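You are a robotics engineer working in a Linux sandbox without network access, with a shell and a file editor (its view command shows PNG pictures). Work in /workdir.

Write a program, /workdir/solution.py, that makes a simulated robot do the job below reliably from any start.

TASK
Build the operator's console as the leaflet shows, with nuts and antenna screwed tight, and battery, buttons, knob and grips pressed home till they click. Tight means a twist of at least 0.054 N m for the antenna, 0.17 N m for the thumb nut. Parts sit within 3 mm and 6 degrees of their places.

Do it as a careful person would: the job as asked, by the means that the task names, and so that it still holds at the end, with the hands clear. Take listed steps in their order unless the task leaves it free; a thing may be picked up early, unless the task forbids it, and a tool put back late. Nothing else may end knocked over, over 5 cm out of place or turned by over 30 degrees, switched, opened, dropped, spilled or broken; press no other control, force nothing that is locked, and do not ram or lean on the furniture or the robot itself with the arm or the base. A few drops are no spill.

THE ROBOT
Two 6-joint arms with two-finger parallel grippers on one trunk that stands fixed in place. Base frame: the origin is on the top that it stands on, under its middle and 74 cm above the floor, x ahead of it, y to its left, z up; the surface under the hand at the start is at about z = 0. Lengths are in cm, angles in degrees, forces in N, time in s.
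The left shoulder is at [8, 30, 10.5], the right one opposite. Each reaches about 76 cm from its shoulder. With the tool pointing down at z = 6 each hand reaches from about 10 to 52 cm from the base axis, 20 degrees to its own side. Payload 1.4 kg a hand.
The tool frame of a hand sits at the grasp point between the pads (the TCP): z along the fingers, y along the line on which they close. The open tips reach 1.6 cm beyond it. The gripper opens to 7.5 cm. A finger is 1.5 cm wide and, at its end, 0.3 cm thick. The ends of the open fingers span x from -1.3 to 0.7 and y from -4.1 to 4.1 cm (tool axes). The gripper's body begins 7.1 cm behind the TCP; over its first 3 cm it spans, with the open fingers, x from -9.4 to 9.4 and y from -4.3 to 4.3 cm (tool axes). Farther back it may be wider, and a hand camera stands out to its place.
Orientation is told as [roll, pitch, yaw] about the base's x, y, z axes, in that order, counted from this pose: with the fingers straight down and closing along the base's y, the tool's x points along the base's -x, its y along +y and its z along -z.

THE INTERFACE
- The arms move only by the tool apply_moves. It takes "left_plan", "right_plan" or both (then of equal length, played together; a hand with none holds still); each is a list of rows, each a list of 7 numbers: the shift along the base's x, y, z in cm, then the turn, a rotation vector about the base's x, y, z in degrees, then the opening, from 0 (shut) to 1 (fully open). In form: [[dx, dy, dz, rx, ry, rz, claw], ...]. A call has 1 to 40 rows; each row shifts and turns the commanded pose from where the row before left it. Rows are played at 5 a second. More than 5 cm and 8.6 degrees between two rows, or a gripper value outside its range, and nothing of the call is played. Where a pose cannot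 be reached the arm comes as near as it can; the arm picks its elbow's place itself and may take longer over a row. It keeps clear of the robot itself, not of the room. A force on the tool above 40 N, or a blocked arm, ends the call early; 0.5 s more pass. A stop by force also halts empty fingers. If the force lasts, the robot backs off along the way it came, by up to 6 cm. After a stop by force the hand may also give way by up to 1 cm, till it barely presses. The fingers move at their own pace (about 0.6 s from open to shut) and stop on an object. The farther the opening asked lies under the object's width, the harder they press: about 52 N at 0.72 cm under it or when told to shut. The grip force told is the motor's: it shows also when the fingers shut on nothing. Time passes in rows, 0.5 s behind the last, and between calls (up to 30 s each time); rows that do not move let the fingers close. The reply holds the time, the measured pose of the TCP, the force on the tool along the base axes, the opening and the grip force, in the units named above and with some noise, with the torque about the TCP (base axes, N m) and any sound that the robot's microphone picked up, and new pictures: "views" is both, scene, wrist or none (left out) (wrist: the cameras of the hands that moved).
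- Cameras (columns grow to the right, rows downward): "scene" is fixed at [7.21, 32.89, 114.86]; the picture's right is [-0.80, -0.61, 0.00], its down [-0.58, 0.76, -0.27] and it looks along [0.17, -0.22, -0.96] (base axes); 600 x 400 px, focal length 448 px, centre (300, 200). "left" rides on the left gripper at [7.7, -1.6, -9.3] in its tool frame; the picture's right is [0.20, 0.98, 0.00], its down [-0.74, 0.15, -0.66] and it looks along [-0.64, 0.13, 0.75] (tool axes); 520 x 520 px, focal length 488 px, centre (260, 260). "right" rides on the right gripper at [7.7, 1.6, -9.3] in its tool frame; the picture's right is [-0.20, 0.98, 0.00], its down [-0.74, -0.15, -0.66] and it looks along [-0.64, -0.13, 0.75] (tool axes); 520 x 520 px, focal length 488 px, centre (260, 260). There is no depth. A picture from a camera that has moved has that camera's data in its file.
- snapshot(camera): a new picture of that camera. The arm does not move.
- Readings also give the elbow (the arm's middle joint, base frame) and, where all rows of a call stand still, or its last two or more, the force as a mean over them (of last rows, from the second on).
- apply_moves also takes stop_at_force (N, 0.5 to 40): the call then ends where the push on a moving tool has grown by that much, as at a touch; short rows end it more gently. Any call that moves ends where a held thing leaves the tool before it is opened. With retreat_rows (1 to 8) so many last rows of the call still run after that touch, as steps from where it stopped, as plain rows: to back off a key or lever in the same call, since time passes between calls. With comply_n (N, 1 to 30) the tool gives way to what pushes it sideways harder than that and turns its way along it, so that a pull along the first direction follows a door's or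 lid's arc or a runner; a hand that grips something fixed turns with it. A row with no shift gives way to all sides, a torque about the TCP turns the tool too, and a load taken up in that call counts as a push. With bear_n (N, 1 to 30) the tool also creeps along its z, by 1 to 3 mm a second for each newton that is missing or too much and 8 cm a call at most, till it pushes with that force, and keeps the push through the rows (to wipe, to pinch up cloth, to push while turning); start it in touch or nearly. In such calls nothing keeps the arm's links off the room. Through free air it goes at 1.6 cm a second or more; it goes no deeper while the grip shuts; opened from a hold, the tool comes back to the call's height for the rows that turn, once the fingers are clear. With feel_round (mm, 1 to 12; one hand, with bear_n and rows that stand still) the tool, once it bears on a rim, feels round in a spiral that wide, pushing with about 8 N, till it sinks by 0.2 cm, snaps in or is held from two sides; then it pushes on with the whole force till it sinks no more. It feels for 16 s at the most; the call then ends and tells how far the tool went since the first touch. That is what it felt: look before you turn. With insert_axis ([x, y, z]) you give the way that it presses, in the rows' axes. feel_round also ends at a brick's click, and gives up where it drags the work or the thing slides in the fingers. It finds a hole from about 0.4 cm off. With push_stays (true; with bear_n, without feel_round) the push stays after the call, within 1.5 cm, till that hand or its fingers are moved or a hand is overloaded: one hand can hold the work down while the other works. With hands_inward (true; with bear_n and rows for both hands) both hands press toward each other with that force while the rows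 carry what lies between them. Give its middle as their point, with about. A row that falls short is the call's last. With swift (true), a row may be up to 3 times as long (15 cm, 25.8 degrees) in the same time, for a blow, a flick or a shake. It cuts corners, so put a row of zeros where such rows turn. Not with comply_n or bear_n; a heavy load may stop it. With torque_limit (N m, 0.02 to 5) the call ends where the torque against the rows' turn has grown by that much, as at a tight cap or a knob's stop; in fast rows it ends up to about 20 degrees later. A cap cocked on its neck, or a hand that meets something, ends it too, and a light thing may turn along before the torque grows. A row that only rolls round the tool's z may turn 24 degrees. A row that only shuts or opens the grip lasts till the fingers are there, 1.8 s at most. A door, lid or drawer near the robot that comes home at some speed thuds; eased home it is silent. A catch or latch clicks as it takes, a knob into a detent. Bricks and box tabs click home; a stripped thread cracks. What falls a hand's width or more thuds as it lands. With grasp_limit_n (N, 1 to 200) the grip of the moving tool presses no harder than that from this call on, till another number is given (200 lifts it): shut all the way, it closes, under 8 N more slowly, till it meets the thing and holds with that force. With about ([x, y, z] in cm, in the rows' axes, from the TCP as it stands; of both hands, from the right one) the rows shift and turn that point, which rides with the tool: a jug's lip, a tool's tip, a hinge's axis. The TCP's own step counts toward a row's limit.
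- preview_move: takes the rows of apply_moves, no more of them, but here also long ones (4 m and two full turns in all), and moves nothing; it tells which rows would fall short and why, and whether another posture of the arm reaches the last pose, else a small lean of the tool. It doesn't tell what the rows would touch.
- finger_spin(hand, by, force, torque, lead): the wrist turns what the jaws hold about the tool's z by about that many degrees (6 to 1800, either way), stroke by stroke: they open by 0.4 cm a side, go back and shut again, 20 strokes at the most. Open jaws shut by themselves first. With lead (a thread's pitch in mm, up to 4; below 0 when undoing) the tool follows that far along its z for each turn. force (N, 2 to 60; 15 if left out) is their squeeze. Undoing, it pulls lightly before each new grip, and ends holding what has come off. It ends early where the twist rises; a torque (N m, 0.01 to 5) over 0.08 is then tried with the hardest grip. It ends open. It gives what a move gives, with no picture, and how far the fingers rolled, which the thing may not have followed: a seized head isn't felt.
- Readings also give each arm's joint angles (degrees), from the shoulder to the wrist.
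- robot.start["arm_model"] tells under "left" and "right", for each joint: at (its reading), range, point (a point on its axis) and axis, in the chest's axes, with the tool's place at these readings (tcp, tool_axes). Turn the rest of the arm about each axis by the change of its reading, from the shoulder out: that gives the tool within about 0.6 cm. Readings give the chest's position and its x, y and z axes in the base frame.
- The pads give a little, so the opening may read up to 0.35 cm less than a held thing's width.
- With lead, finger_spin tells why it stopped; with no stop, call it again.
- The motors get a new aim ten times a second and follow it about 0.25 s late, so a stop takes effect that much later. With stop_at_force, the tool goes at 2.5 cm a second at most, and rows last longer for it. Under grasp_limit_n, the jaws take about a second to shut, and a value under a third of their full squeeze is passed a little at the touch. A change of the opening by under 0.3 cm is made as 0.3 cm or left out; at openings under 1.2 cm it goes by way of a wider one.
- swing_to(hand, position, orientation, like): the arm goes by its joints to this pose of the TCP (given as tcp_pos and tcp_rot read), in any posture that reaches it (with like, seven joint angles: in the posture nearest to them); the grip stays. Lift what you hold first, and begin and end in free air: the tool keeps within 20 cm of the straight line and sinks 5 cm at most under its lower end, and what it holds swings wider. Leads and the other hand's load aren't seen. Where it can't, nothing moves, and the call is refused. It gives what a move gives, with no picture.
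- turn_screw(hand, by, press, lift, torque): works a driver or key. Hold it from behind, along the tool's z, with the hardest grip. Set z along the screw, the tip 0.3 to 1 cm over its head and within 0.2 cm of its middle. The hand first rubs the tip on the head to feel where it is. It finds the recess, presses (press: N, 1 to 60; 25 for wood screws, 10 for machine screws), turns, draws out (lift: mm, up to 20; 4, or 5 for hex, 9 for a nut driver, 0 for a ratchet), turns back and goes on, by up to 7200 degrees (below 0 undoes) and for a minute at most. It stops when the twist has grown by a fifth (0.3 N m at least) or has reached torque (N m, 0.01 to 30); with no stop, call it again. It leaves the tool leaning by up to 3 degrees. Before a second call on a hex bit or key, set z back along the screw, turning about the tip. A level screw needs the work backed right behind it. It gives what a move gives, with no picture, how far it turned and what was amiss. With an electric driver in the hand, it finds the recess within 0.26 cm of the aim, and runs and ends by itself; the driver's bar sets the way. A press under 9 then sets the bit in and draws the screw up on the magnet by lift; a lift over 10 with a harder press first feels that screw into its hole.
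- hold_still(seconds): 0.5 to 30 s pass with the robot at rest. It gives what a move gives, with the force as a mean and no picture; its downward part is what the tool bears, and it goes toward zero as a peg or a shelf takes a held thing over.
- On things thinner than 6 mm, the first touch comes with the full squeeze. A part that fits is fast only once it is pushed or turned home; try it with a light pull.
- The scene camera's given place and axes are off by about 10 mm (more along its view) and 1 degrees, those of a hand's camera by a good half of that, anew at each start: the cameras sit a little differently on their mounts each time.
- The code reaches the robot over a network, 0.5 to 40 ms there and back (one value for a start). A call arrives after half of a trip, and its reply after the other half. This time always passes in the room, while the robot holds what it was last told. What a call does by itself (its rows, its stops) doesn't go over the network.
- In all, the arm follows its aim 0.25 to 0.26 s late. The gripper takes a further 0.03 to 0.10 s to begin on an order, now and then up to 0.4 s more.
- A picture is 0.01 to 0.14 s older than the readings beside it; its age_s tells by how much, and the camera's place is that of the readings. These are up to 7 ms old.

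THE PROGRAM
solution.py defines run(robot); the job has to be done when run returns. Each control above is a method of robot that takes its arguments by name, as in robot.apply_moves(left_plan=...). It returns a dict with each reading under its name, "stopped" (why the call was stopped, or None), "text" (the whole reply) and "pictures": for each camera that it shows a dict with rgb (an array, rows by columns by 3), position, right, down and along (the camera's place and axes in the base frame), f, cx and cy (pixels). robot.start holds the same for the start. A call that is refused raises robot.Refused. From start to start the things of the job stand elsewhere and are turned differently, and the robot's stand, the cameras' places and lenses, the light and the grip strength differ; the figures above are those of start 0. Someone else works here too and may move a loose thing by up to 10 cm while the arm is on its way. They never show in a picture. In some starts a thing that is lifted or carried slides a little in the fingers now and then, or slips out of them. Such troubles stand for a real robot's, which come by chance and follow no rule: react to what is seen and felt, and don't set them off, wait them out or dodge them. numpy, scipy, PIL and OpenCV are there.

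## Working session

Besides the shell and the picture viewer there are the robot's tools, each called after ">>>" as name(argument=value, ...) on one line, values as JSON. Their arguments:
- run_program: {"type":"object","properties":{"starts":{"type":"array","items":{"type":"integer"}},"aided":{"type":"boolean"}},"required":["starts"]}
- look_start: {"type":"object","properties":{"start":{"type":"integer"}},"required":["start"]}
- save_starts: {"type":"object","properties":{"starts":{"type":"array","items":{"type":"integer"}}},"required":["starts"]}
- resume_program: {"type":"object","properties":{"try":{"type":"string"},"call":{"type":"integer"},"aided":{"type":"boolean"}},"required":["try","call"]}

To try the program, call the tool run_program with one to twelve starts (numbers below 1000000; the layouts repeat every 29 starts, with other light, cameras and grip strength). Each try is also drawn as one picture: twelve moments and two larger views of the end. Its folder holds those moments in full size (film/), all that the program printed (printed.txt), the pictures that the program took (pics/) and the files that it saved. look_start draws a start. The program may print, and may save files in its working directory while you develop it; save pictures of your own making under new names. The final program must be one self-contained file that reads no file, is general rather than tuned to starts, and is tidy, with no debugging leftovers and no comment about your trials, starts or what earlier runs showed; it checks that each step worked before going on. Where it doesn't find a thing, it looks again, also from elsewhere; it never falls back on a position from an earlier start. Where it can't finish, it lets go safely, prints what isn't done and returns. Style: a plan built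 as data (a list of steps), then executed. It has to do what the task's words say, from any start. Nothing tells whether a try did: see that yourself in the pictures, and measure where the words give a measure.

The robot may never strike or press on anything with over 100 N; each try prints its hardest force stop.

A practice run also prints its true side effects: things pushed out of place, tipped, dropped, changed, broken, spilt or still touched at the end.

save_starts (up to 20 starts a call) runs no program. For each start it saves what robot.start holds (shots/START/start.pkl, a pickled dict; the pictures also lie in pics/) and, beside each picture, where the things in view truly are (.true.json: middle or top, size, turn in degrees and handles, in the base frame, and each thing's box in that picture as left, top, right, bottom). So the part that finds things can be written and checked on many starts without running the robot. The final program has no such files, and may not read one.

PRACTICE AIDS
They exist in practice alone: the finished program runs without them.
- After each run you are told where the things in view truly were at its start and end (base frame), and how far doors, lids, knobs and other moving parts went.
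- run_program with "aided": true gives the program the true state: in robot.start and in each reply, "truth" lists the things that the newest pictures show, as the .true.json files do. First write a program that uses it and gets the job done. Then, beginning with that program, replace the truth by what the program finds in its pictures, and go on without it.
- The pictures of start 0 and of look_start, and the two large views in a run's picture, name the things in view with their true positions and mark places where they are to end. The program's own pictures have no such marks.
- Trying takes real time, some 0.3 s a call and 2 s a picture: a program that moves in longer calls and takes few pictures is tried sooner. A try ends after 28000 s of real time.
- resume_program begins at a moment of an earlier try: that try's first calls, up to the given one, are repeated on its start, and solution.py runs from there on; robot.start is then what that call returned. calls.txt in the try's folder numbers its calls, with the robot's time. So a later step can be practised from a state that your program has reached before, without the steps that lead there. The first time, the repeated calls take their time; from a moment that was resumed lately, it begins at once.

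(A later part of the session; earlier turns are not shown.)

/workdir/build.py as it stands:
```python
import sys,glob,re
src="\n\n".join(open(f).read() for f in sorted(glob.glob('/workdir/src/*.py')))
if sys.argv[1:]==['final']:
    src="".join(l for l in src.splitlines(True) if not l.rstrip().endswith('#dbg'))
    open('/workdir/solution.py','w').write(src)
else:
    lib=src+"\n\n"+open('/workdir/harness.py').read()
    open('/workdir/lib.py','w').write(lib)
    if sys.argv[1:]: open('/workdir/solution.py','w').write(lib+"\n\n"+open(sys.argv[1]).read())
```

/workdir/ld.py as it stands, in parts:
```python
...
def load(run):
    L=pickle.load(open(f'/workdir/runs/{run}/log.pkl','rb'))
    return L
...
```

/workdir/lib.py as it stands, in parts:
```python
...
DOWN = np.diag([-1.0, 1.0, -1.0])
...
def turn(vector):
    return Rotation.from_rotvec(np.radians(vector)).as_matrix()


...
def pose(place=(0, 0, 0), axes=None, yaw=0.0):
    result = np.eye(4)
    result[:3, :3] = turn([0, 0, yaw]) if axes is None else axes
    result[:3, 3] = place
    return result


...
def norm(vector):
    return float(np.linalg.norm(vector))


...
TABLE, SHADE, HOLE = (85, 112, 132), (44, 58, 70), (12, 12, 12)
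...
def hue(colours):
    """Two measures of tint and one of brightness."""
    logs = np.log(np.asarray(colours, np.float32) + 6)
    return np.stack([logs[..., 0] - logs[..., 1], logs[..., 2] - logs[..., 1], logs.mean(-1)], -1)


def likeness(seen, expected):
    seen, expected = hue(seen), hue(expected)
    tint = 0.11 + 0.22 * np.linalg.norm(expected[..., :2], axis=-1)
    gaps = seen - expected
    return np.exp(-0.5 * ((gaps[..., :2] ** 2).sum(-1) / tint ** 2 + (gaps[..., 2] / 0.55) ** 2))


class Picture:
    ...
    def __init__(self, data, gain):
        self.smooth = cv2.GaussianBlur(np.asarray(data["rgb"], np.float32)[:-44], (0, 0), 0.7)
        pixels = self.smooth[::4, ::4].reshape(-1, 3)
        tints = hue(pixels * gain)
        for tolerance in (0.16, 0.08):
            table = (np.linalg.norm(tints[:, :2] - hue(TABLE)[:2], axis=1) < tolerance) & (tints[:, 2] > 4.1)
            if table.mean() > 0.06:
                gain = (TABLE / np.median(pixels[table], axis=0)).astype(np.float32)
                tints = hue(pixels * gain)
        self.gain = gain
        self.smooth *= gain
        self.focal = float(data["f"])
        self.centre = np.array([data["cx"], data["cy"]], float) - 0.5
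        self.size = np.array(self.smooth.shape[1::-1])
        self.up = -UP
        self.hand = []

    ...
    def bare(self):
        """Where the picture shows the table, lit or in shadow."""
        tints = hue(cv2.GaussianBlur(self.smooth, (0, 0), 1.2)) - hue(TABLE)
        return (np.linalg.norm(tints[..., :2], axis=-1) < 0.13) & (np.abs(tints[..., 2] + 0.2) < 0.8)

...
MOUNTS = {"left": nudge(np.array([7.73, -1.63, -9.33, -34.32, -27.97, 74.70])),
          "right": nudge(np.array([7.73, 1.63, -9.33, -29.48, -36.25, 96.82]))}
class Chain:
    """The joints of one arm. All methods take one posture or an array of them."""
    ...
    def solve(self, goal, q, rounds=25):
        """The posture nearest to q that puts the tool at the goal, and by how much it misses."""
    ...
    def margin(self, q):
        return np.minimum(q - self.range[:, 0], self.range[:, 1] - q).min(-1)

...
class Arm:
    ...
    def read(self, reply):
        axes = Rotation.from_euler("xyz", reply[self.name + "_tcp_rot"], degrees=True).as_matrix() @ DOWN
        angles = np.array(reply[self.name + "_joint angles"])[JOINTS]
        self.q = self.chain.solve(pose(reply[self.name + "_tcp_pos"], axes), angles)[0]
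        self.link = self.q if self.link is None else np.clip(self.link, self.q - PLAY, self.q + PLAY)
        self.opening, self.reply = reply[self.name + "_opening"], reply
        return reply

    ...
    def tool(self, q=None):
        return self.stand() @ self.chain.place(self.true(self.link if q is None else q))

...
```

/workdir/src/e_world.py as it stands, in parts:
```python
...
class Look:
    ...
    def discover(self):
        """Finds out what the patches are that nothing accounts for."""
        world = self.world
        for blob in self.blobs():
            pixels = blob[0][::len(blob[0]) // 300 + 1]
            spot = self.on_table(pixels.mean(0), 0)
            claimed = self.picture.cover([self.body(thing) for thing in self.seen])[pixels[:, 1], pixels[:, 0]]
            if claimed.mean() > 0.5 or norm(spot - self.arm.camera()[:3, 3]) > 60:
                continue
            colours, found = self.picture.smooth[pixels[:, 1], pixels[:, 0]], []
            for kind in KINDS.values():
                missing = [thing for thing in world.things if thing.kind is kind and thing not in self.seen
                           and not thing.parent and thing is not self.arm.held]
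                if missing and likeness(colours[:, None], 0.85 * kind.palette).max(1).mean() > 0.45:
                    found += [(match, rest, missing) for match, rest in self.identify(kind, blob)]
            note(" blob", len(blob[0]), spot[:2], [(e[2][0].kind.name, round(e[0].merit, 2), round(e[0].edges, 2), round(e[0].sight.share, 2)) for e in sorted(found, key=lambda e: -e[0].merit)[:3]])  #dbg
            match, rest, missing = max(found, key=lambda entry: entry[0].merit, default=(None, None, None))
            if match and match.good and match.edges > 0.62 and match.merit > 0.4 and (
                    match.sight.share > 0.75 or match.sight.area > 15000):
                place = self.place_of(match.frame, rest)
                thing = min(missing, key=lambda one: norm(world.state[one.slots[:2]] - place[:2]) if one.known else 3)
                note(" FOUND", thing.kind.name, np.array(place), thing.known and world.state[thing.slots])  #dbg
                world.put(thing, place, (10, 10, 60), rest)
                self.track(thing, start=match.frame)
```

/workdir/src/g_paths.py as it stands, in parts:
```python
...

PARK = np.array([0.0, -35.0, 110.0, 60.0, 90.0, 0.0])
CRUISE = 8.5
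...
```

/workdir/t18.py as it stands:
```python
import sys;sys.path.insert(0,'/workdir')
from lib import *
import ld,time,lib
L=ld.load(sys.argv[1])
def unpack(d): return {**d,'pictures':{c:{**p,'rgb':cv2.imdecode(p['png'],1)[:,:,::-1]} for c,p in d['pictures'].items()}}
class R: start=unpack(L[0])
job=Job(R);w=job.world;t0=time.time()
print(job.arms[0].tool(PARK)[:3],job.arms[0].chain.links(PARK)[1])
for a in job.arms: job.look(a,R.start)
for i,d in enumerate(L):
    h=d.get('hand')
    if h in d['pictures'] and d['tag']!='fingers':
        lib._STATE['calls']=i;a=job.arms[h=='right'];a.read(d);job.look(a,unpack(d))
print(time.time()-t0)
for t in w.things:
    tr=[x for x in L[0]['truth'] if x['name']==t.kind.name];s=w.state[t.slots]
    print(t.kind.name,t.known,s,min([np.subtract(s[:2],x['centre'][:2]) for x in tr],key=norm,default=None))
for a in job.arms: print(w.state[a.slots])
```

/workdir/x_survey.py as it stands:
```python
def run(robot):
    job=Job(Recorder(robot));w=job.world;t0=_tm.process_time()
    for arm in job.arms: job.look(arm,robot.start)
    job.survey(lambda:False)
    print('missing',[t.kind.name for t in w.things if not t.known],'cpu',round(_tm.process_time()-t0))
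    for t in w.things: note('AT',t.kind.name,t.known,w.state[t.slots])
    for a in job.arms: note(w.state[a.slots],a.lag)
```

```bash
cd /workdir && python - <<'EOF'
s=open('src/c_vision.py').read()
s=s.replace('''    logs = np.log(np.asarray(colours, np.float32) + 6)
''','''    colours = np.asarray(colours, np.float32)
    logs = np.log(colours + 0.3 * colours.mean(-1, keepdims=True) + 6)
''')
s=s.replace("tint = 0.11 + 0.22 *","tint = 0.085 + 0.24 *").replace("for tolerance in (0.16, 0.08)","for tolerance in (0.125, 0.06)").replace("tints[:, 2] > 4.1","tints[:, 2] > 4.35").replace("axis=-1) < 0.13)","axis=-1) < 0.095)").replace("/ 0.55) ** 2","/ 0.6) ** 2")
open('src/c_vision.py','w').write(s)
s=open('src/g_paths.py').read()
s=s.replace("[0.0, -35.0, 110.0, 60.0, 90.0, 0.0]","[0.0, -38.0, 112.0, 82.0, 90.0, 0.0]")
open('src/g_paths.py','w').write(s)
s=open('src/e_world.py').read()
s=s.replace("round(e[0].merit, 2), round(e[0].edges, 2), round(e[0].sight.share, 2))","f'{e[0].merit:.2f} {e[0].edges:.2f} {e[0].sight.share:.2f}')")
s=s.replace("likeness(colours[:, None], 0.85 * kind.palette).max(1).mean() > 0.45","likeness(colours[:, None], 0.85 * kind.palette).max(1).mean() > 0.35")
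open('src/e_world.py','w').write(s)
EOF
python build.py x_survey.py; export OMP_NUM_THREADS=1; cd scratch; python ../t18.py 007_start2 | grep -E "False|^[0-9]|^ ?\[ ?-?0\.[0-9]+ +-?[01]\. "; cat > ../fake.py <<'EOF'
# a kinematic stand-in for the robot, to catch slips of the pen before a real try
import sys,pickle;sys.path.insert(0,'/workdir')
from lib import *
class Fake:
    Refused=ValueError
    def __init__(s,n):
        s.start=pickle.load(open(f'/workdir/shots/{n}/start.pkl','rb'));s.st=dict(s.start)
        s.c={h:Chain(s.start['arm_model'][h],np.array(s.start['chest position'])) for h in MOUNTS};s.q={h:c.rest.copy() for h,c in s.c.items()};s.T={h:c.tool.copy() for h,c in s.c.items()}
    def out(s,h):
        s.q[h]=s.c[h].solve(s.T[h],s.q[h])[0];T=s.T[h]
        s.st={**s.st,h+'_tcp_pos':T[:3,3].tolist(),h+'_tcp_rot':Rotation.from_matrix(T[:3,:3]@DOWN).as_euler('xyz',degrees=True).tolist(),h+'_joint angles':np.insert(s.q[h],2,0).tolist(),'text':'','pictures':{h:{**s.start['pictures'][h],'rgb':np.full((520,520,3),TABLE,np.uint8)}}};return s.st
    def apply_moves(s,left_plan=None,right_plan=None,**k):
        h='left' if left_plan else 'right'
        for r in left_plan or right_plan:
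            assert norm(r[:3])<=5 and norm(r[3:6])<=8.6,r
            s.T[h]=pose(s.T[h][:3,3]+r[:3],turn(r[3:6])@s.T[h][:3,:3]);s.st['clock']+=.2;s.out(h);assert s.c[h].margin(s.q[h])>0
        s.st[h+'_opening']=r[6]*7.5
        return s.out(h)
    def swing_to(s,hand,**k): return s.out(hand)
    def snapshot(s,camera): return s.out(camera)
if __name__=='__main__':
    exec(open('/workdir/'+sys.argv[1]).read());run(Fake(int(sys.argv[2])))
EOF
time python ../fake.py x_survey.py 3; grep LOOK notes.txt | cut -c1-60
```

```text
 [-0.4   0.   -0.92 20.05]] [[ 5.99 30.    6.4 ]
34.427242040634155
dish False [0. 0. 0.] None
antenna False [0. 0. 0.] [-30.3  54.1]
[0 0s] LOOK left [39.79 29.32 11.12] seen []
[0 0s] LOOK right [ 40.01 -28.71  10.37] seen ['blue button'
[4 0s] LOOK left [23.72 14.36 15.15] seen ['blue button', 'd
[5 0s] LOOK left [27.11 11.64 14.65] seen ['joystick module'
[6 0s] LOOK left [25.65 17.93 11.66] seen ['joystick module'
[7 0s] LOOK left [24.96 -2.61 15.27] seen ['radio module', '
[8 0s] LOOK left [23.35  5.48 13.29] seen ['dial knob', 'yel
[9 0s] LOOK left [26.1   0.89 13.98] seen ['dust boot', 'dia
[10 0s] LOOK left [19.12  3.3  15.72] seen ['joystick module
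[11 0s] LOOK left [25.42  1.09 15.21] seen ['face panel', 'j
[12 0s] LOOK left [20.87  3.07 20.  ] seen ['face panel', 'j
[13 0s] LOOK left [29.83 21.13 11.02] seen ['case', 'face pa
[14 0s] LOOK left [16.71 -4.12 15.29] seen ['case', 'face pa
[15 0s] LOOK left [19.1   4.13 11.37] seen ['case', 'face pa
[16 0s] LOOK left [35.18 16.13 19.24] seen ['case', 'face pa
[17 0s] LOOK left [15.95 18.01 13.09] seen ['case', 'face pa
[18 0s] LOOK left [33.25 15.3  11.58] seen ['face panel']
[19 0s] LOOK left [21.06 16.44 11.16] seen ['face panel', 'd
[20 0s] LOOK left [41.72  8.86 12.36] seen ['face panel']
[21 0s] LOOK left [29.88 16.52 16.07] seen ['face panel', 'd
[22 0s] LOOK left [33.74 11.16 17.23] seen ['face panel', 'd
[23 0s] LOOK left [35.47 14.08 12.99] seen ['face panel']
[24 0s] LOOK left [38.2   9.02 10.  ] seen ['face panel']
[25 0s] LOOK left [32.51 24.61 11.54] seen ['face panel', 'b
[26 0s] LOOK left [16.66  8.44 11.95] seen ['case', 'joystic
[27 0s] LOOK left [17.73 10.05 11.17] seen ['case', 'joystic
[28 0s] LOOK left [21.56 18.75 10.52] seen ['face panel', 'd
[29 0s] LOOK left [27.29 21.25 10.77] seen ['face panel', 'd
[30 0s] LOOK left [15.51 15.97 10.62] seen ['ball grip']
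[31 0s] LOOK left [26.44  9.25 11.05] seen ['case', 'face pa
[32 0s] LOOK left [29.05  9.45 10.98] seen ['case', 'face pa
[40 0s] LOOK right [18.71  4.52 13.07] seen ['case', 'face p
[41 0s] LOOK right [ 17.91 -11.96  11.71] seen ['case', 'fac
[42 0s] LOOK right [ 28.52 -12.44  15.18] seen ['case', 'fac
[43 0s] LOOK right [30.9  -8.44 10.57] seen ['case']
[44 0s] LOOK right [31.51 -9.54 12.21] seen ['case', 'thumb 
[45 0s] LOOK right [ 29.56 -19.01  12.25] seen ['case', 'fac
[46 0s] LOOK right [18.32 -6.88 13.36] seen ['case', 'face p
[47 0s] LOOK right [ 23.33 -20.86  12.96] seen ['case', 'rad
[48 0s] LOOK right [ 22.65 -12.19  13.79] seen ['case', 'rad
[49 0s] LOOK right [ 21.73 -16.44  11.42] seen ['case', 'fac
[50 0s] LOOK right [ 17.02 -14.03  13.45] seen ['case', 'fac
[51 0s] LOOK right [ 27.34 -19.67  11.82] seen ['case', 'dus
[52 0s] LOOK right [27.03  5.   18.21] seen ['case', 'face p
[53 0s] LOOK right [23.9   2.87 16.41] seen ['case', 'face p
[54 0s] LOOK right [ 39.78 -31.65  11.87] seen ['circuit boa
[55 0s] LOOK right [ 42.89 -37.48  11.04] seen ['circuit boa
[56 0s] LOOK right [ 43.36 -37.91  11.14] seen ['circuit boa
[57 0s] LOOK right [ 41.33 -35.71  11.05] seen ['circuit boa
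[58 0s] LOOK right [ 44.38 -29.18  11.91] seen ['circuit boa
[59 0s] LOOK right [ 42.14 -41.18  10.08] seen ['circuit boa
[60 0s] LOOK right [ 40.61 -37.03  10.21] seen ['circuit boa
[61 0s] LOOK right [ 40.64 -39.9   10.83] seen ['circuit boa
[62 0s] LOOK right [ 42.12 -15.07  12.04] seen ['case', 'rad
[63 0s] LOOK right [ 47.92 -14.14  12.13] seen ['case', 'rad
[64 0s] LOOK right [ 15.09 -16.21  11.77] seen ['case', 'sto
[65 0s] LOOK right [ 15.4  -15.9   11.11] seen ['joystick mo
[66 0s] LOOK right [ 14.54 -46.75  11.14] seen ['dust boot',
[67 0s] LOOK right [ 10.97 -45.57  11.06] seen ['dust boot',
[68 0s] LOOK right [46.23 -2.46 10.65] seen ['case', 'leafle
[69 0s] LOOK right [44.48 -0.49 11.78] seen ['case', 'leafle
[70 0s] LOOK right [ 33.67 -50.12  10.7 ] seen []
[71 0s] LOOK right [ 28.14 -48.24  10.77] seen []
[72 0s] LOOK right [ 19.19 -16.57  10.26] seen ['case', 'joy
[73 0s] LOOK right [ 16.71 -17.01  10.53] seen ['case', 'joy
[74 0s] LOOK right [ 35.5  -45.18  10.51] seen ['circuit boa
[75 0s] LOOK right [ 37.94 -42.9   10.57] seen ['circuit boa
[76 0s] LOOK right [ 31.16 -32.68  10.57] seen ['case', 'cir
[77 0s] LOOK right [ 30.67 -26.18  10.5 ] seen ['case', 'cir
[78 0s] LOOK right [ 49.36 -17.16  11.37] seen ['case', 'lea
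[79 0s] LOOK right [ 47.63 -16.76  11.09] seen ['leaflet', '
[80 0s] LOOK right [18.52 -0.23 10.28] seen ['case', 'joysti
[81 0s] LOOK right [15.88 -2.29 11.07] seen ['case', 'joystiTraceback (most recent call last):
  File "/workdir/scratch/../fake.py", line 22, in <module>
    exec(open('/workdir/'+sys.argv[1]).read());run(Fake(int(sys.argv[2])))
                                               ~~~^^^^^^^^^^^^^^^^^^^^^^^^
  File "<string>", line 2, in run
NameError: name '_tm' is not defined

real	0m0.518s
user	0m0.477s
sys	0m0.026s
```

```bash
cd /workdir && ls && wc -l src/*.py && cat build.py harness.py fake.py x_survey.py
```

```text
__pycache__
build.py
dev.py
fake.py
harness.py
kin.py
ld.py
lib.py
mdl.py
mont.py
old_arm.py
old_geom.py
old_vision.py
pics
rig.py
runs
scratch
shots
solution.py
src
start0
t1.py
t10.py
t11.py
t12.py
t13.py
t14.py
t15.py
t16.py
t17.py
t18.py
t2.py
t3.py
t4.py
t5.py
t6.py
t7.py
t8.py
t9.py
tmp
x_survey.py
  148 src/a_geom.py
  141 src/b_parts.py
  231 src/c_vision.py
   72 src/d_arm.py
  234 src/e_world.py
  123 src/f_hand.py
  137 src/g_paths.py
   66 src/h_job.py
 1152 total
import sys,glob,re
src="\n\n".join(open(f).read() for f in sorted(glob.glob('/workdir/src/*.py')))
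if sys.argv[1:]==['final']:
    src="".join(l for l in src.splitlines(True) if not l.rstrip().endswith('#dbg'))
    open('/workdir/solution.py','w').write(src)
else:
    lib=src+"\n\n"+open('/workdir/harness.py').read()
    open('/workdir/lib.py','w').write(lib)
    if sys.argv[1:]: open('/workdir/solution.py','w').write(lib+"\n\n"+open(sys.argv[1]).read())
# development only: logging around the real program
import pickle as _pk, time as _tm, os as _os
np.set_printoptions(precision=2, suppress=True, linewidth=220)
_LOG = None
_STATE = dict(calls=0, clock=0.0, looks=0, last=None)
def note(*items):
    global _LOG
    if _LOG is None: _LOG = open(_os.environ.get("NOTES", "notes.txt"), "w", buffering=1)
    print(f"[{_STATE['calls']} {_STATE['clock']:.0f}s]", *(f"{x:.2f}" if isinstance(x, (float, np.floating)) else x for x in items), file=_LOG)
def _pack(reply):
    d = {k: v for k, v in reply.items() if k != "pictures"}
    d["pictures"] = {c: {**{a: b for a, b in p.items() if a != "rgb"}, "png": cv2.imencode(".png", p["rgb"][:, :, ::-1])[1]} for c, p in (reply.get("pictures") or {}).items()}
    return d
class Recorder:
    def __init__(s, robot, calls=0):
        s._r = robot; s.start = robot.start; s.Refused = robot.Refused; _STATE["calls"] = calls
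        s._f = open("log.pkl", "wb"); _pk.dump(("start", {}, _pack(robot.start)), s._f)
    def __getattr__(s, name):
        if name.startswith("_"): raise AttributeError(name)
        def call(**k):
            reply = getattr(s._r, name)(**k)
            _STATE["calls"] += 1; _STATE["clock"] = reply.get("clock", _STATE["clock"])
            _pk.dump((name, k, _pack(reply)), s._f); s._f.flush()
            extra = [l for l in reply["text"].split("\n") if not l.startswith(("clock", "left", "right", "chest", "taken"))]
            if extra and name != "snapshot": note("TEXT", name, extra)
            return reply
        return call
def shown(look):
    P = look.picture; im = (255 * np.clip(P.smooth[:, :, ::-1] / 200, 0, 1) ** 0.7).astype(np.uint8)
    im = cv2.resize(im, None, fx=2, fy=2, interpolation=cv2.INTER_CUBIC)
    things = [t for t in look.world.things if t.known and P.frames(*look.body(t))]
    hand = P.hand
    items = [(*look.body(t), look.around(*look.body(t), [o for o in things if o is not t]), (255, 0, 255) if t in look.seen else (0, 0, 255), hand) for t in things]
    items += [(*b, [], (0, 255, 0), [h for h in hand if h is not b]) for b in hand]
    for shape, frame, others, colour, P.hand in items:
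        for px in Edges(P, shape, frame, others, most=500).pixels:
            x, y = np.round((px + .5) * 2 - .5).astype(int); im[y:y + 2, x:x + 2] = colour
    P.hand = hand
    _os.makedirs("looks", exist_ok=True); cv2.imwrite(f"looks/{_STATE['calls']:04d}.jpg", im, [1, 88])
    note("LOOK", look.arm.name, look.arm.tool()[:3, 3], "seen", [t.kind.name for t in look.seen])
# a kinematic stand-in for the robot, to catch slips of the pen before a real try
import sys,pickle;sys.path.insert(0,'/workdir')
from lib import *
class Fake:
    Refused=ValueError
    def __init__(s,n):
        s.start=pickle.load(open(f'/workdir/shots/{n}/start.pkl','rb'));s.st=dict(s.start)
        s.c={h:Chain(s.start['arm_model'][h],np.array(s.start['chest position'])) for h in MOUNTS};s.q={h:c.rest.copy() for h,c in s.c.items()};s.T={h:c.tool.copy() for h,c in s.c.items()}
    def out(s,h):
        s.q[h]=s.c[h].solve(s.T[h],s.q[h])[0];T=s.T[h]
        s.st={**s.st,h+'_tcp_pos':T[:3,3].tolist(),h+'_tcp_rot':Rotation.from_matrix(T[:3,:3]@DOWN).as_euler('xyz',degrees=True).tolist(),h+'_joint angles':np.insert(s.q[h],2,0).tolist(),'text':'','pictures':{h:{**s.start['pictures'][h],'rgb':np.full((520,520,3),TABLE,np.uint8)}}};return s.st
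    def apply_moves(s,left_plan=None,right_plan=None,**k):
        h='left' if left_plan else 'right'
        for r in left_plan or right_plan:
            assert norm(r[:3])<=5 and norm(r[3:6])<=8.6,r
            s.T[h]=pose(s.T[h][:3,3]+r[:3],turn(r[3:6])@s.T[h][:3,:3]);s.st['clock']+=.2;s.out(h);assert s.c[h].margin(s.q[h])>0
        s.st[h+'_opening']=r[6]*7.5
        return s.out(h)
    def swing_to(s,hand,**k): return s.out(hand)
    def snapshot(s,camera): return s.out(camera)
if __name__=='__main__':
    exec(open('/workdir/'+sys.argv[1]).read());run(Fake(int(sys.argv[2])))
def run(robot):
    job=Job(Recorder(robot));w=job.world;t0=_tm.process_time()
    for arm in job.arms: job.look(arm,robot.start)
    job.survey(lambda:False)
    print('missing',[t.kind.name for t in w.things if not t.known],'cpu',round(_tm.process_time()-t0))
    for t in w.things: note('AT',t.kind.name,t.known,w.state[t.slots])
    for a in job.arms: note(w.state[a.slots],a.lag)
```

```bash
cd /workdir && cat src/a_geom.py src/b_parts.py
```

```text
from functools import cached_property

import cv2
import numpy as np
from scipy.spatial import ConvexHull
from scipy.spatial.transform import Rotation

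cv2.setNumThreads(1)


# ----------------------------------------------------------------------------------------------
# Poses: 4 x 4 matrices, lengths in cm, angles in degrees
# ----------------------------------------------------------------------------------------------

DOWN = np.diag([-1.0, 1.0, -1.0])
UP = np.array([0.0, 0.0, 1.0])


def turn(vector):
    return Rotation.from_rotvec(np.radians(vector)).as_matrix()


def turn_of(matrix):
    return np.degrees(Rotation.from_matrix(matrix[:3, :3]).as_rotvec())


def pose(place=(0, 0, 0), axes=None, yaw=0.0):
    result = np.eye(4)
    result[:3, :3] = turn([0, 0, yaw]) if axes is None else axes
    result[:3, 3] = place
    return result


def nudge(step):
    """The pose that a small step (shift, then turn) stands for."""
    return pose(step[:3], turn(step[3:]))


def step_of(frame):
    return np.r_[frame[:3, 3], turn_of(frame)]


def inv(frame):
    return pose(-frame[:3, :3].T @ frame[:3, 3], frame[:3, :3].T)


def carry(frame, points):
    return np.asarray(points, float) @ frame[:3, :3].T + frame[:3, 3]


def transfer(frame, about):
    """The matrix that turns a small step in the axes of about into the same motion in the axes of frame."""
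    between = inv(frame) @ about
    axes = between[:3, :3]
    return np.block([[axes, np.radians(np.cross(between[:3, 3], axes.T)).T], [np.zeros((3, 3)), axes]])


def yaw_of(frame):
    return np.degrees(np.arctan2(frame[1, 0] - frame[0, 1], frame[0, 0] + frame[1, 1]))


def tilt_of(frame):
    return np.degrees(np.arccos(np.clip(frame[2, 2], -1, 1)))


def wrap(angle, period=360.0):
    return (angle + period / 2) % period - period / 2


def norm(vector):
    return float(np.linalg.norm(vector))


def unit(vectors):
    return vectors / (np.linalg.norm(vectors, axis=-1, keepdims=True) + 1e-12)


# ----------------------------------------------------------------------------------------------
# Shapes: unions of convex solids, each a stack of rings with a colour
# ----------------------------------------------------------------------------------------------

def stack(colour, outlines, heights, at=(0, 0)):
    rings = [np.c_[np.add(outline, at), np.full(len(outline), z)] for outline, z in zip(outlines, heights)]
    return np.array(rings), colour


def circle(radius, sides=24):
    angles = (np.arange(sides) + 0.5) * 2 * np.pi / sides
    return np.c_[np.cos(angles), np.sin(angles)] * radius * (1 + 3.29 / sides ** 2)


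def oblong(length, width, corner=0.0):
    signs = np.array([[1, 1], [-1, 1], [-1, -1], [1, -1]])
    centres = signs * [length / 2 - corner, width / 2 - corner]
    if not corner:
        return centres
    angles = np.radians(90 * np.arange(4)[:, None] + np.linspace(0, 90, 6))
    return (centres[:, None] + corner * np.stack([np.cos(angles), np.sin(angles)], -1)).reshape(-1, 2)


def block(colour, length, width, z0, z1, at=(0, 0), corner=0.0):
    return stack(colour, [oblong(length, width, corner)] * 2, [z0, z1], at)


def lathe(colour, *profile, at=(0, 0)):
    """A turned solid from (radius, height) pairs."""
    return stack(colour, [circle(radius) for radius, _ in profile], [z for _, z in profile], at)


def rod(colour, radius, z0, z1, at=(0, 0)):
    return lathe(colour, (radius, z0), (radius, z1), at=at)


def dome(radius, base, height, start=0):
    return [(radius * np.cos(angle), base + height * np.sin(angle)) for angle in np.radians(np.arange(start, 81, 16))]


def moved(solids, frame):
    return [(carry(frame, rings), colour) for rings, colour in solids]


class Shape:
    """The corners, faces and edges of a list of solids."""

    def __init__(self, solids):
        self.solids = solids
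        corners, planes, edges, self.spans = [], [], [], []
        for rings, _ in solids:
            points = rings.reshape(-1, 3)
            first, face = sum(map(len, corners)), sum(map(len, planes))
            hull = ConvexHull(points)
            faces, number = np.unique(hull.equations.round(5) + 0.0, axis=0, return_inverse=True)
            number = number.ravel()
            found = np.vstack([np.c_[np.delete(hull.simplices, k, 1), number, number[hull.neighbors[:, k]]]
                               for k in range(3)])
            found = found[found[:, 2] < found[:, 3]]
            if norm(rings[-1].mean(0) - rings[0].mean(0)) < 0.03:
                found = found[found[:, :2].min(1) >= rings.shape[1]]
            edges.append(found + [first, first, face, face])
            corners.append(points)
            planes.append(faces)
            self.spans.append((first, face, face + len(faces)))
        self.corners, self.edges, planes = np.vstack(corners), np.vstack(edges), np.vstack(planes)
        self.normals, self.offsets = planes[:, :3], -planes[:, 3]
        self.sharp = (self.normals[self.edges[:, 2]] * self.normals[self.edges[:, 3]]).sum(1) < 0.8
        self.colours = np.array([colour for _, colour in solids], float)
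        self.middle = (self.corners.min(0) + self.corners.max(0)) / 2
        self.size = norm(np.ptp(self.corners, axis=0))
# ----------------------------------------------------------------------------------------------
# The things on the table. The console's axes: x to the operator's right, y to the back, z up
# ----------------------------------------------------------------------------------------------

TABLE, SHADE, HOLE = (85, 112, 132), (44, 58, 70), (12, 12, 12)
BLACK, RUBBER, WHITE, PAPER = (29, 31, 32), (58, 63, 64), (150, 154, 152), (160, 163, 160)
GREY, LIP, BEIGE, STEEL, TIN = (102, 104, 102), (126, 128, 127), (133, 133, 122), (100, 118, 130), (118, 117, 110)
GREEN, YELLOW, BLUE, RED, ORANGE = (30, 92, 50), (150, 122, 16), (28, 68, 132), (145, 38, 38), (152, 71, 23)
BRASS, RESIN, SCREEN, LIME = (112, 84, 17), (17, 46, 26), (79, 93, 77), (115, 142, 12)

FLOOR, STANDOFF, RIM, FACE, STEM, STUD = 0.5, 1.1, 3.9, 4.3, 5.2, 5.6
STICKS = [(-8.0, -4.0), (8.0, -4.0)]
STUDS = [(-10.8, 0.6), (10.8, 0.6)]
PINS = [(4.2, 1.8), (-4.2, -1.5)]
KEYS = {"green": (GREEN, (-4.05, -4.3)), "yellow": (YELLOW, (-1.35, -4.3)),
        "blue": (BLUE, (1.35, -4.3)), "white": (WHITE, (4.05, -4.3))}
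BATTERY, RADIO, DIAL, STOP = (-8.0, 4.2), (7.8, 4.4), (-2.8, 4.5), (2.6, 4.4)
PAINT = 0.004


def ring(colour, outer, inner, middle, z, at):
    return [rod(colour, outer, z, z + PAINT, at), rod(middle, inner, z, z + 2 * PAINT, at)]


def peg(colour, radius, z0, z1, at=(0, 0)):
    return lathe(colour, (radius, z0), (radius, z1 - 0.19), (radius - 0.09, z1), at=at)


def pocket(length, width, at):
    solids = []
    for side in range(4):
        span, breadth = (width, length) if side % 2 else (length, width)
        foot, top = (oblong(0.167, breadth + 0.11) + [span / 2 + gap, 0] for gap in (0.175, 0.27))
        wall = [stack(GREY, [foot, top], [FLOOR, 1.42]), stack(LIP, [top, top], [1.42, 1.42 + PAINT])]
        solids += moved(wall, pose([*at, 0], yaw=90 * side))
    return solids


def case_solids():
    outer, inner = oblong(25, 15, 0.8), oblong(24.2, 14.2)
    corners = (outer[2::6] + outer[3::6]) / 2
    solids = [block(GREY, 24.2, 14.2, 0, FLOOR)]
    for side in range(4):
        after = (side + 1) % 4
        wall = [corners[side], *np.roll(outer, -6 * side, 0)[3:9], corners[after], inner[after], inner[side]]
        solids.append(stack(BEIGE, [wall, wall], [0, RIM]))
    for at in STICKS:
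        solids += pocket(3.4, 3.4, at)
    solids += pocket(3.6, 2.8, RADIO) + pocket(4.4, 2.8, BATTERY)
    solids.append(block(RED, 0.87, 2.55, FLOOR, FLOOR + 0.04, (-9.59, 4.2)))
    solids += [rod(LIP, 0.38, FLOOR, STANDOFF, (x, y)) for x in (-4.2, 4.2) for y in (-5.4, 5.4)]
    solids += [rod(LIP, 0.47, FLOOR, STANDOFF, at) for at in PINS]
    for at in STUDS:
        solids += [rod(GREY, 0.63, FLOOR, RIM, at), rod(WHITE, 0.29, RIM, STUD, at)]
    return solids + moved([block(ORANGE, 20, 1.36, 0, PAINT, (0, 2.11))], pose([0, -7.5, 0], turn([90, 0, 0])))


def board_solids():
    solids = [block(RESIN, 10.4, 12.2, 0, 0.2), block(BLACK, 2.2, 1.95, 0.2, 1.4)]
    solids += [block(WHITE, 0.23, 2.0, 0.2, 2.0, (0.44 * fin - 1.1, 0)) for fin in range(6)]
    for at in PINS:
        solids += ring(BRASS, 0.54, 0.34, SHADE, 0.2, at)
    for at in [at for _, at in KEYS.values()] + [DIAL, STOP]:
        size = 1.97 if at == STOP else 1.36
        solids += [block(BLACK, size, size, 0.2, 2.16, at), peg(STEEL if at == DIAL else WHITE, 0.3, 2.16, 4.1, at)]
    return solids


def panel_solids():
    solids = [block(BLACK, 25, 15, 0, 0.4, corner=0.8), block(BLACK, 5.55, 2.38, 0.4, 1.81),
              block(SCREEN, 4.83, 1.67, 1.81, 1.81 + PAINT), rod(SHADE, 0.62, 0.4, 0.4 + PAINT, RADIO)]
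    for colour, at in KEYS.values():
        solids += ring(colour, 1.228, 0.955, BLACK, 0.4, at)
    solids += ring(WHITE, 1.56, 1.38, BLACK, 0.4, DIAL) + ring(YELLOW, 2.236, 0.836, BLACK, 0.4, STOP)
    solids += [rod(SHADE, 1.03, 0.4, 0.4 + PAINT, at) for at in STICKS]
    return solids + [rod(HOLE, 0.335, 0.4, 0.4 + PAINT, at) for at in STUDS]


def leaflet_solids():
    sheet = [block(PAPER, 42, 29.7, -0.3, 0, (0, 14.85)), block(BLACK, 11.2, 7.9, 0, PAINT, (12, 5.1))]
    return moved(sheet, pose([0, 0, 0.5], turn([58, 0, 0])))


class Kind:
    """A sort of thing: its looks, the turn after which it looks the same, and how it is gripped.

    level is the height at which the pads take it; widths are its sizes there along its y and x.
    bulk stands for it where the hand has to keep clear of it.
    """

    def __init__(self, name, solids, period=0, level=None, widths=(), count=1, bulk=None):
        self.name, self.shape, self.period, self.count = name, Shape(solids), period, count
        self.level, self.widths = level, widths
        self.bulk = bulk or [solid for solid in solids if np.ptp(solid[0].reshape(-1, 3), axis=0).min() > 0.1]
        self.palette = np.unique(self.shape.colours, axis=0)


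KINDS = {kind.name: kind for kind in [
    Kind("case", case_solids(), 360),
    Kind("leaflet", leaflet_solids(), 360,
         bulk=[block(PAPER, 43, 18 - y, 0, 3 + 1.75 * y, (0, 8.7 + y / 2)) for y in np.arange(0, 15, 1.5)]),
    Kind("dish", [block(RUBBER, 10, 10, 0, 2.5, corner=1.5), lathe(LIME, *dome(3.3, 4.4, 3.3, -48))], 90,
         bulk=[block(RUBBER, 10.5, 10.5, 0, 3), rod(LIME, 4.6, 0, 8)]),
    Kind("face panel", panel_solids(), 360, 1.3, (2.38, 5.55)),
    Kind("circuit board", board_solids(), 360, 1.25, (2.0, 2.43)),
    Kind("joystick module", [block(BLACK, 3.4, 3.4, 0, 2.3), lathe(WHITE, (1.22, 2.3), (1.08, 2.85)),
                             peg(STEEL, 0.3, 2.85, 7.2)], 90, 1.85, (3.4, 3.4), count=2),
    Kind("radio module", [block(RESIN, 3.6, 2.8, 0, 0.42), block(STEEL, 3.59, 2.79, 0.42, 2.15),
                          block(TIN, 3.59, 2.79, 2.15, 2.15 + PAINT), rod(BRASS, 0.405, 2.15, 4.0),
                          peg(BRASS, 0.32, 4.0, 4.6)], 180, 1.8, (2.8, 3.6)),
    Kind("battery", [block(BLUE, 4.4, 2.8, 0, 2.35), block(RED, 1.04, 2.8, 2.35, 2.35 + PAINT, (-1.68, 0))]
         + [block(WHITE, *bar, 2.35, 2.35 + 2 * PAINT, (-1.7, 0)) for bar in ((0.75, 0.26), (0.26, 0.75))],
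         360, 1.85, (2.8, 4.4)),
    Kind("antenna", [rod(BRASS, 0.7, 0, 1.79), lathe(BLACK, (0.58, 1.79), (0.485, 5.9), (0.29, 6.2))],
         level=1.2, widths=(1.4,)),
    Kind("dust boot", [rod(RUBBER, 1.7, 0, 0.75), rod(RUBBER, 1.26, 0.75, 1.32), rod(RUBBER, 0.8, 1.32, 1.85),
                       rod(HOLE, 0.335, 1.85, 1.85 + PAINT)], level=0.85, widths=(3.4,), count=2),
    Kind("stop button", [rod((60, 14, 14), 0.9, 0, 0.95), lathe(RED, (1.6, 0.95), *dome(1.6, 1.66, 0.45))],
         level=1.2, widths=(3.2,)),
    Kind("ball grip", [rod(ORANGE, 0.6, 0, 0.7), lathe(ORANGE, *dome(1.35, 1.4, 1.35, -48))],
         level=1.4, widths=(2.7,), count=2),
    Kind("dial knob", [lathe(STEEL, (1.1, 0), (1.015, 1.75)), rod(WHITE, 1.015, 1.75, 1.75 + PAINT)],
         level=1.1, widths=(2.2,)),
    Kind("thumb nut", [rod(BRASS, 0.62, 0, 0.4), rod(BRASS, 1.08, 0.4, 1.5), rod(HOLE, 0.313, 1.5, 1.5 + PAINT)],
         level=1.05, widths=(2.2,), count=2),
    *[Kind(name + " button", [lathe(colour, (0.9, 0), (0.84, 1.39))], level=1.0, widths=(1.8,))
      for name, (colour, _) in KEYS.items()]]}

# One finger in the tool's frame, ring by ring from the tip, when the gripper is shut.
FINGER = np.array([[[0.63, 0.0, 1.6], [-0.41, 0.0, 1.55], [-0.16, 0.15, 1.55], [0.695, 0.27, 1.61]],
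                   [[0.724, 0.0, 0.1], [-1.59, 0.0, 0.26], [-1.34, 0.15, 0.26], [0.7, 0.75, -1.08]],
                   [[0.647, 0.126, -2.0], [-2.61, 0.07, -0.85], [-2.36, 0.22, -0.85], [0.728, 1.1, -2.0]],
                   [[0.847, 0.385, -5.9], [-5.13, 0.24, -3.64], [-4.88, 0.39, -3.64], [0.69, 2.42, -5.09]],
                   [[0.7, 0.6, -7.5], [-7.5, 0.4, -7.0], [-7.25, 0.55, -7.0], [0.18, 2.44, -7.5]]])
PAD = np.array([0.0, 0.0, 1.0])
WIDEST = 7.5


def fingers(opening):
    return Shape([(((FINGER + [0, opening / 2, 0]) * [1, side, 1])[first:first + 2], BLACK)
                  for side in (1, -1) for first in range(4)])
```

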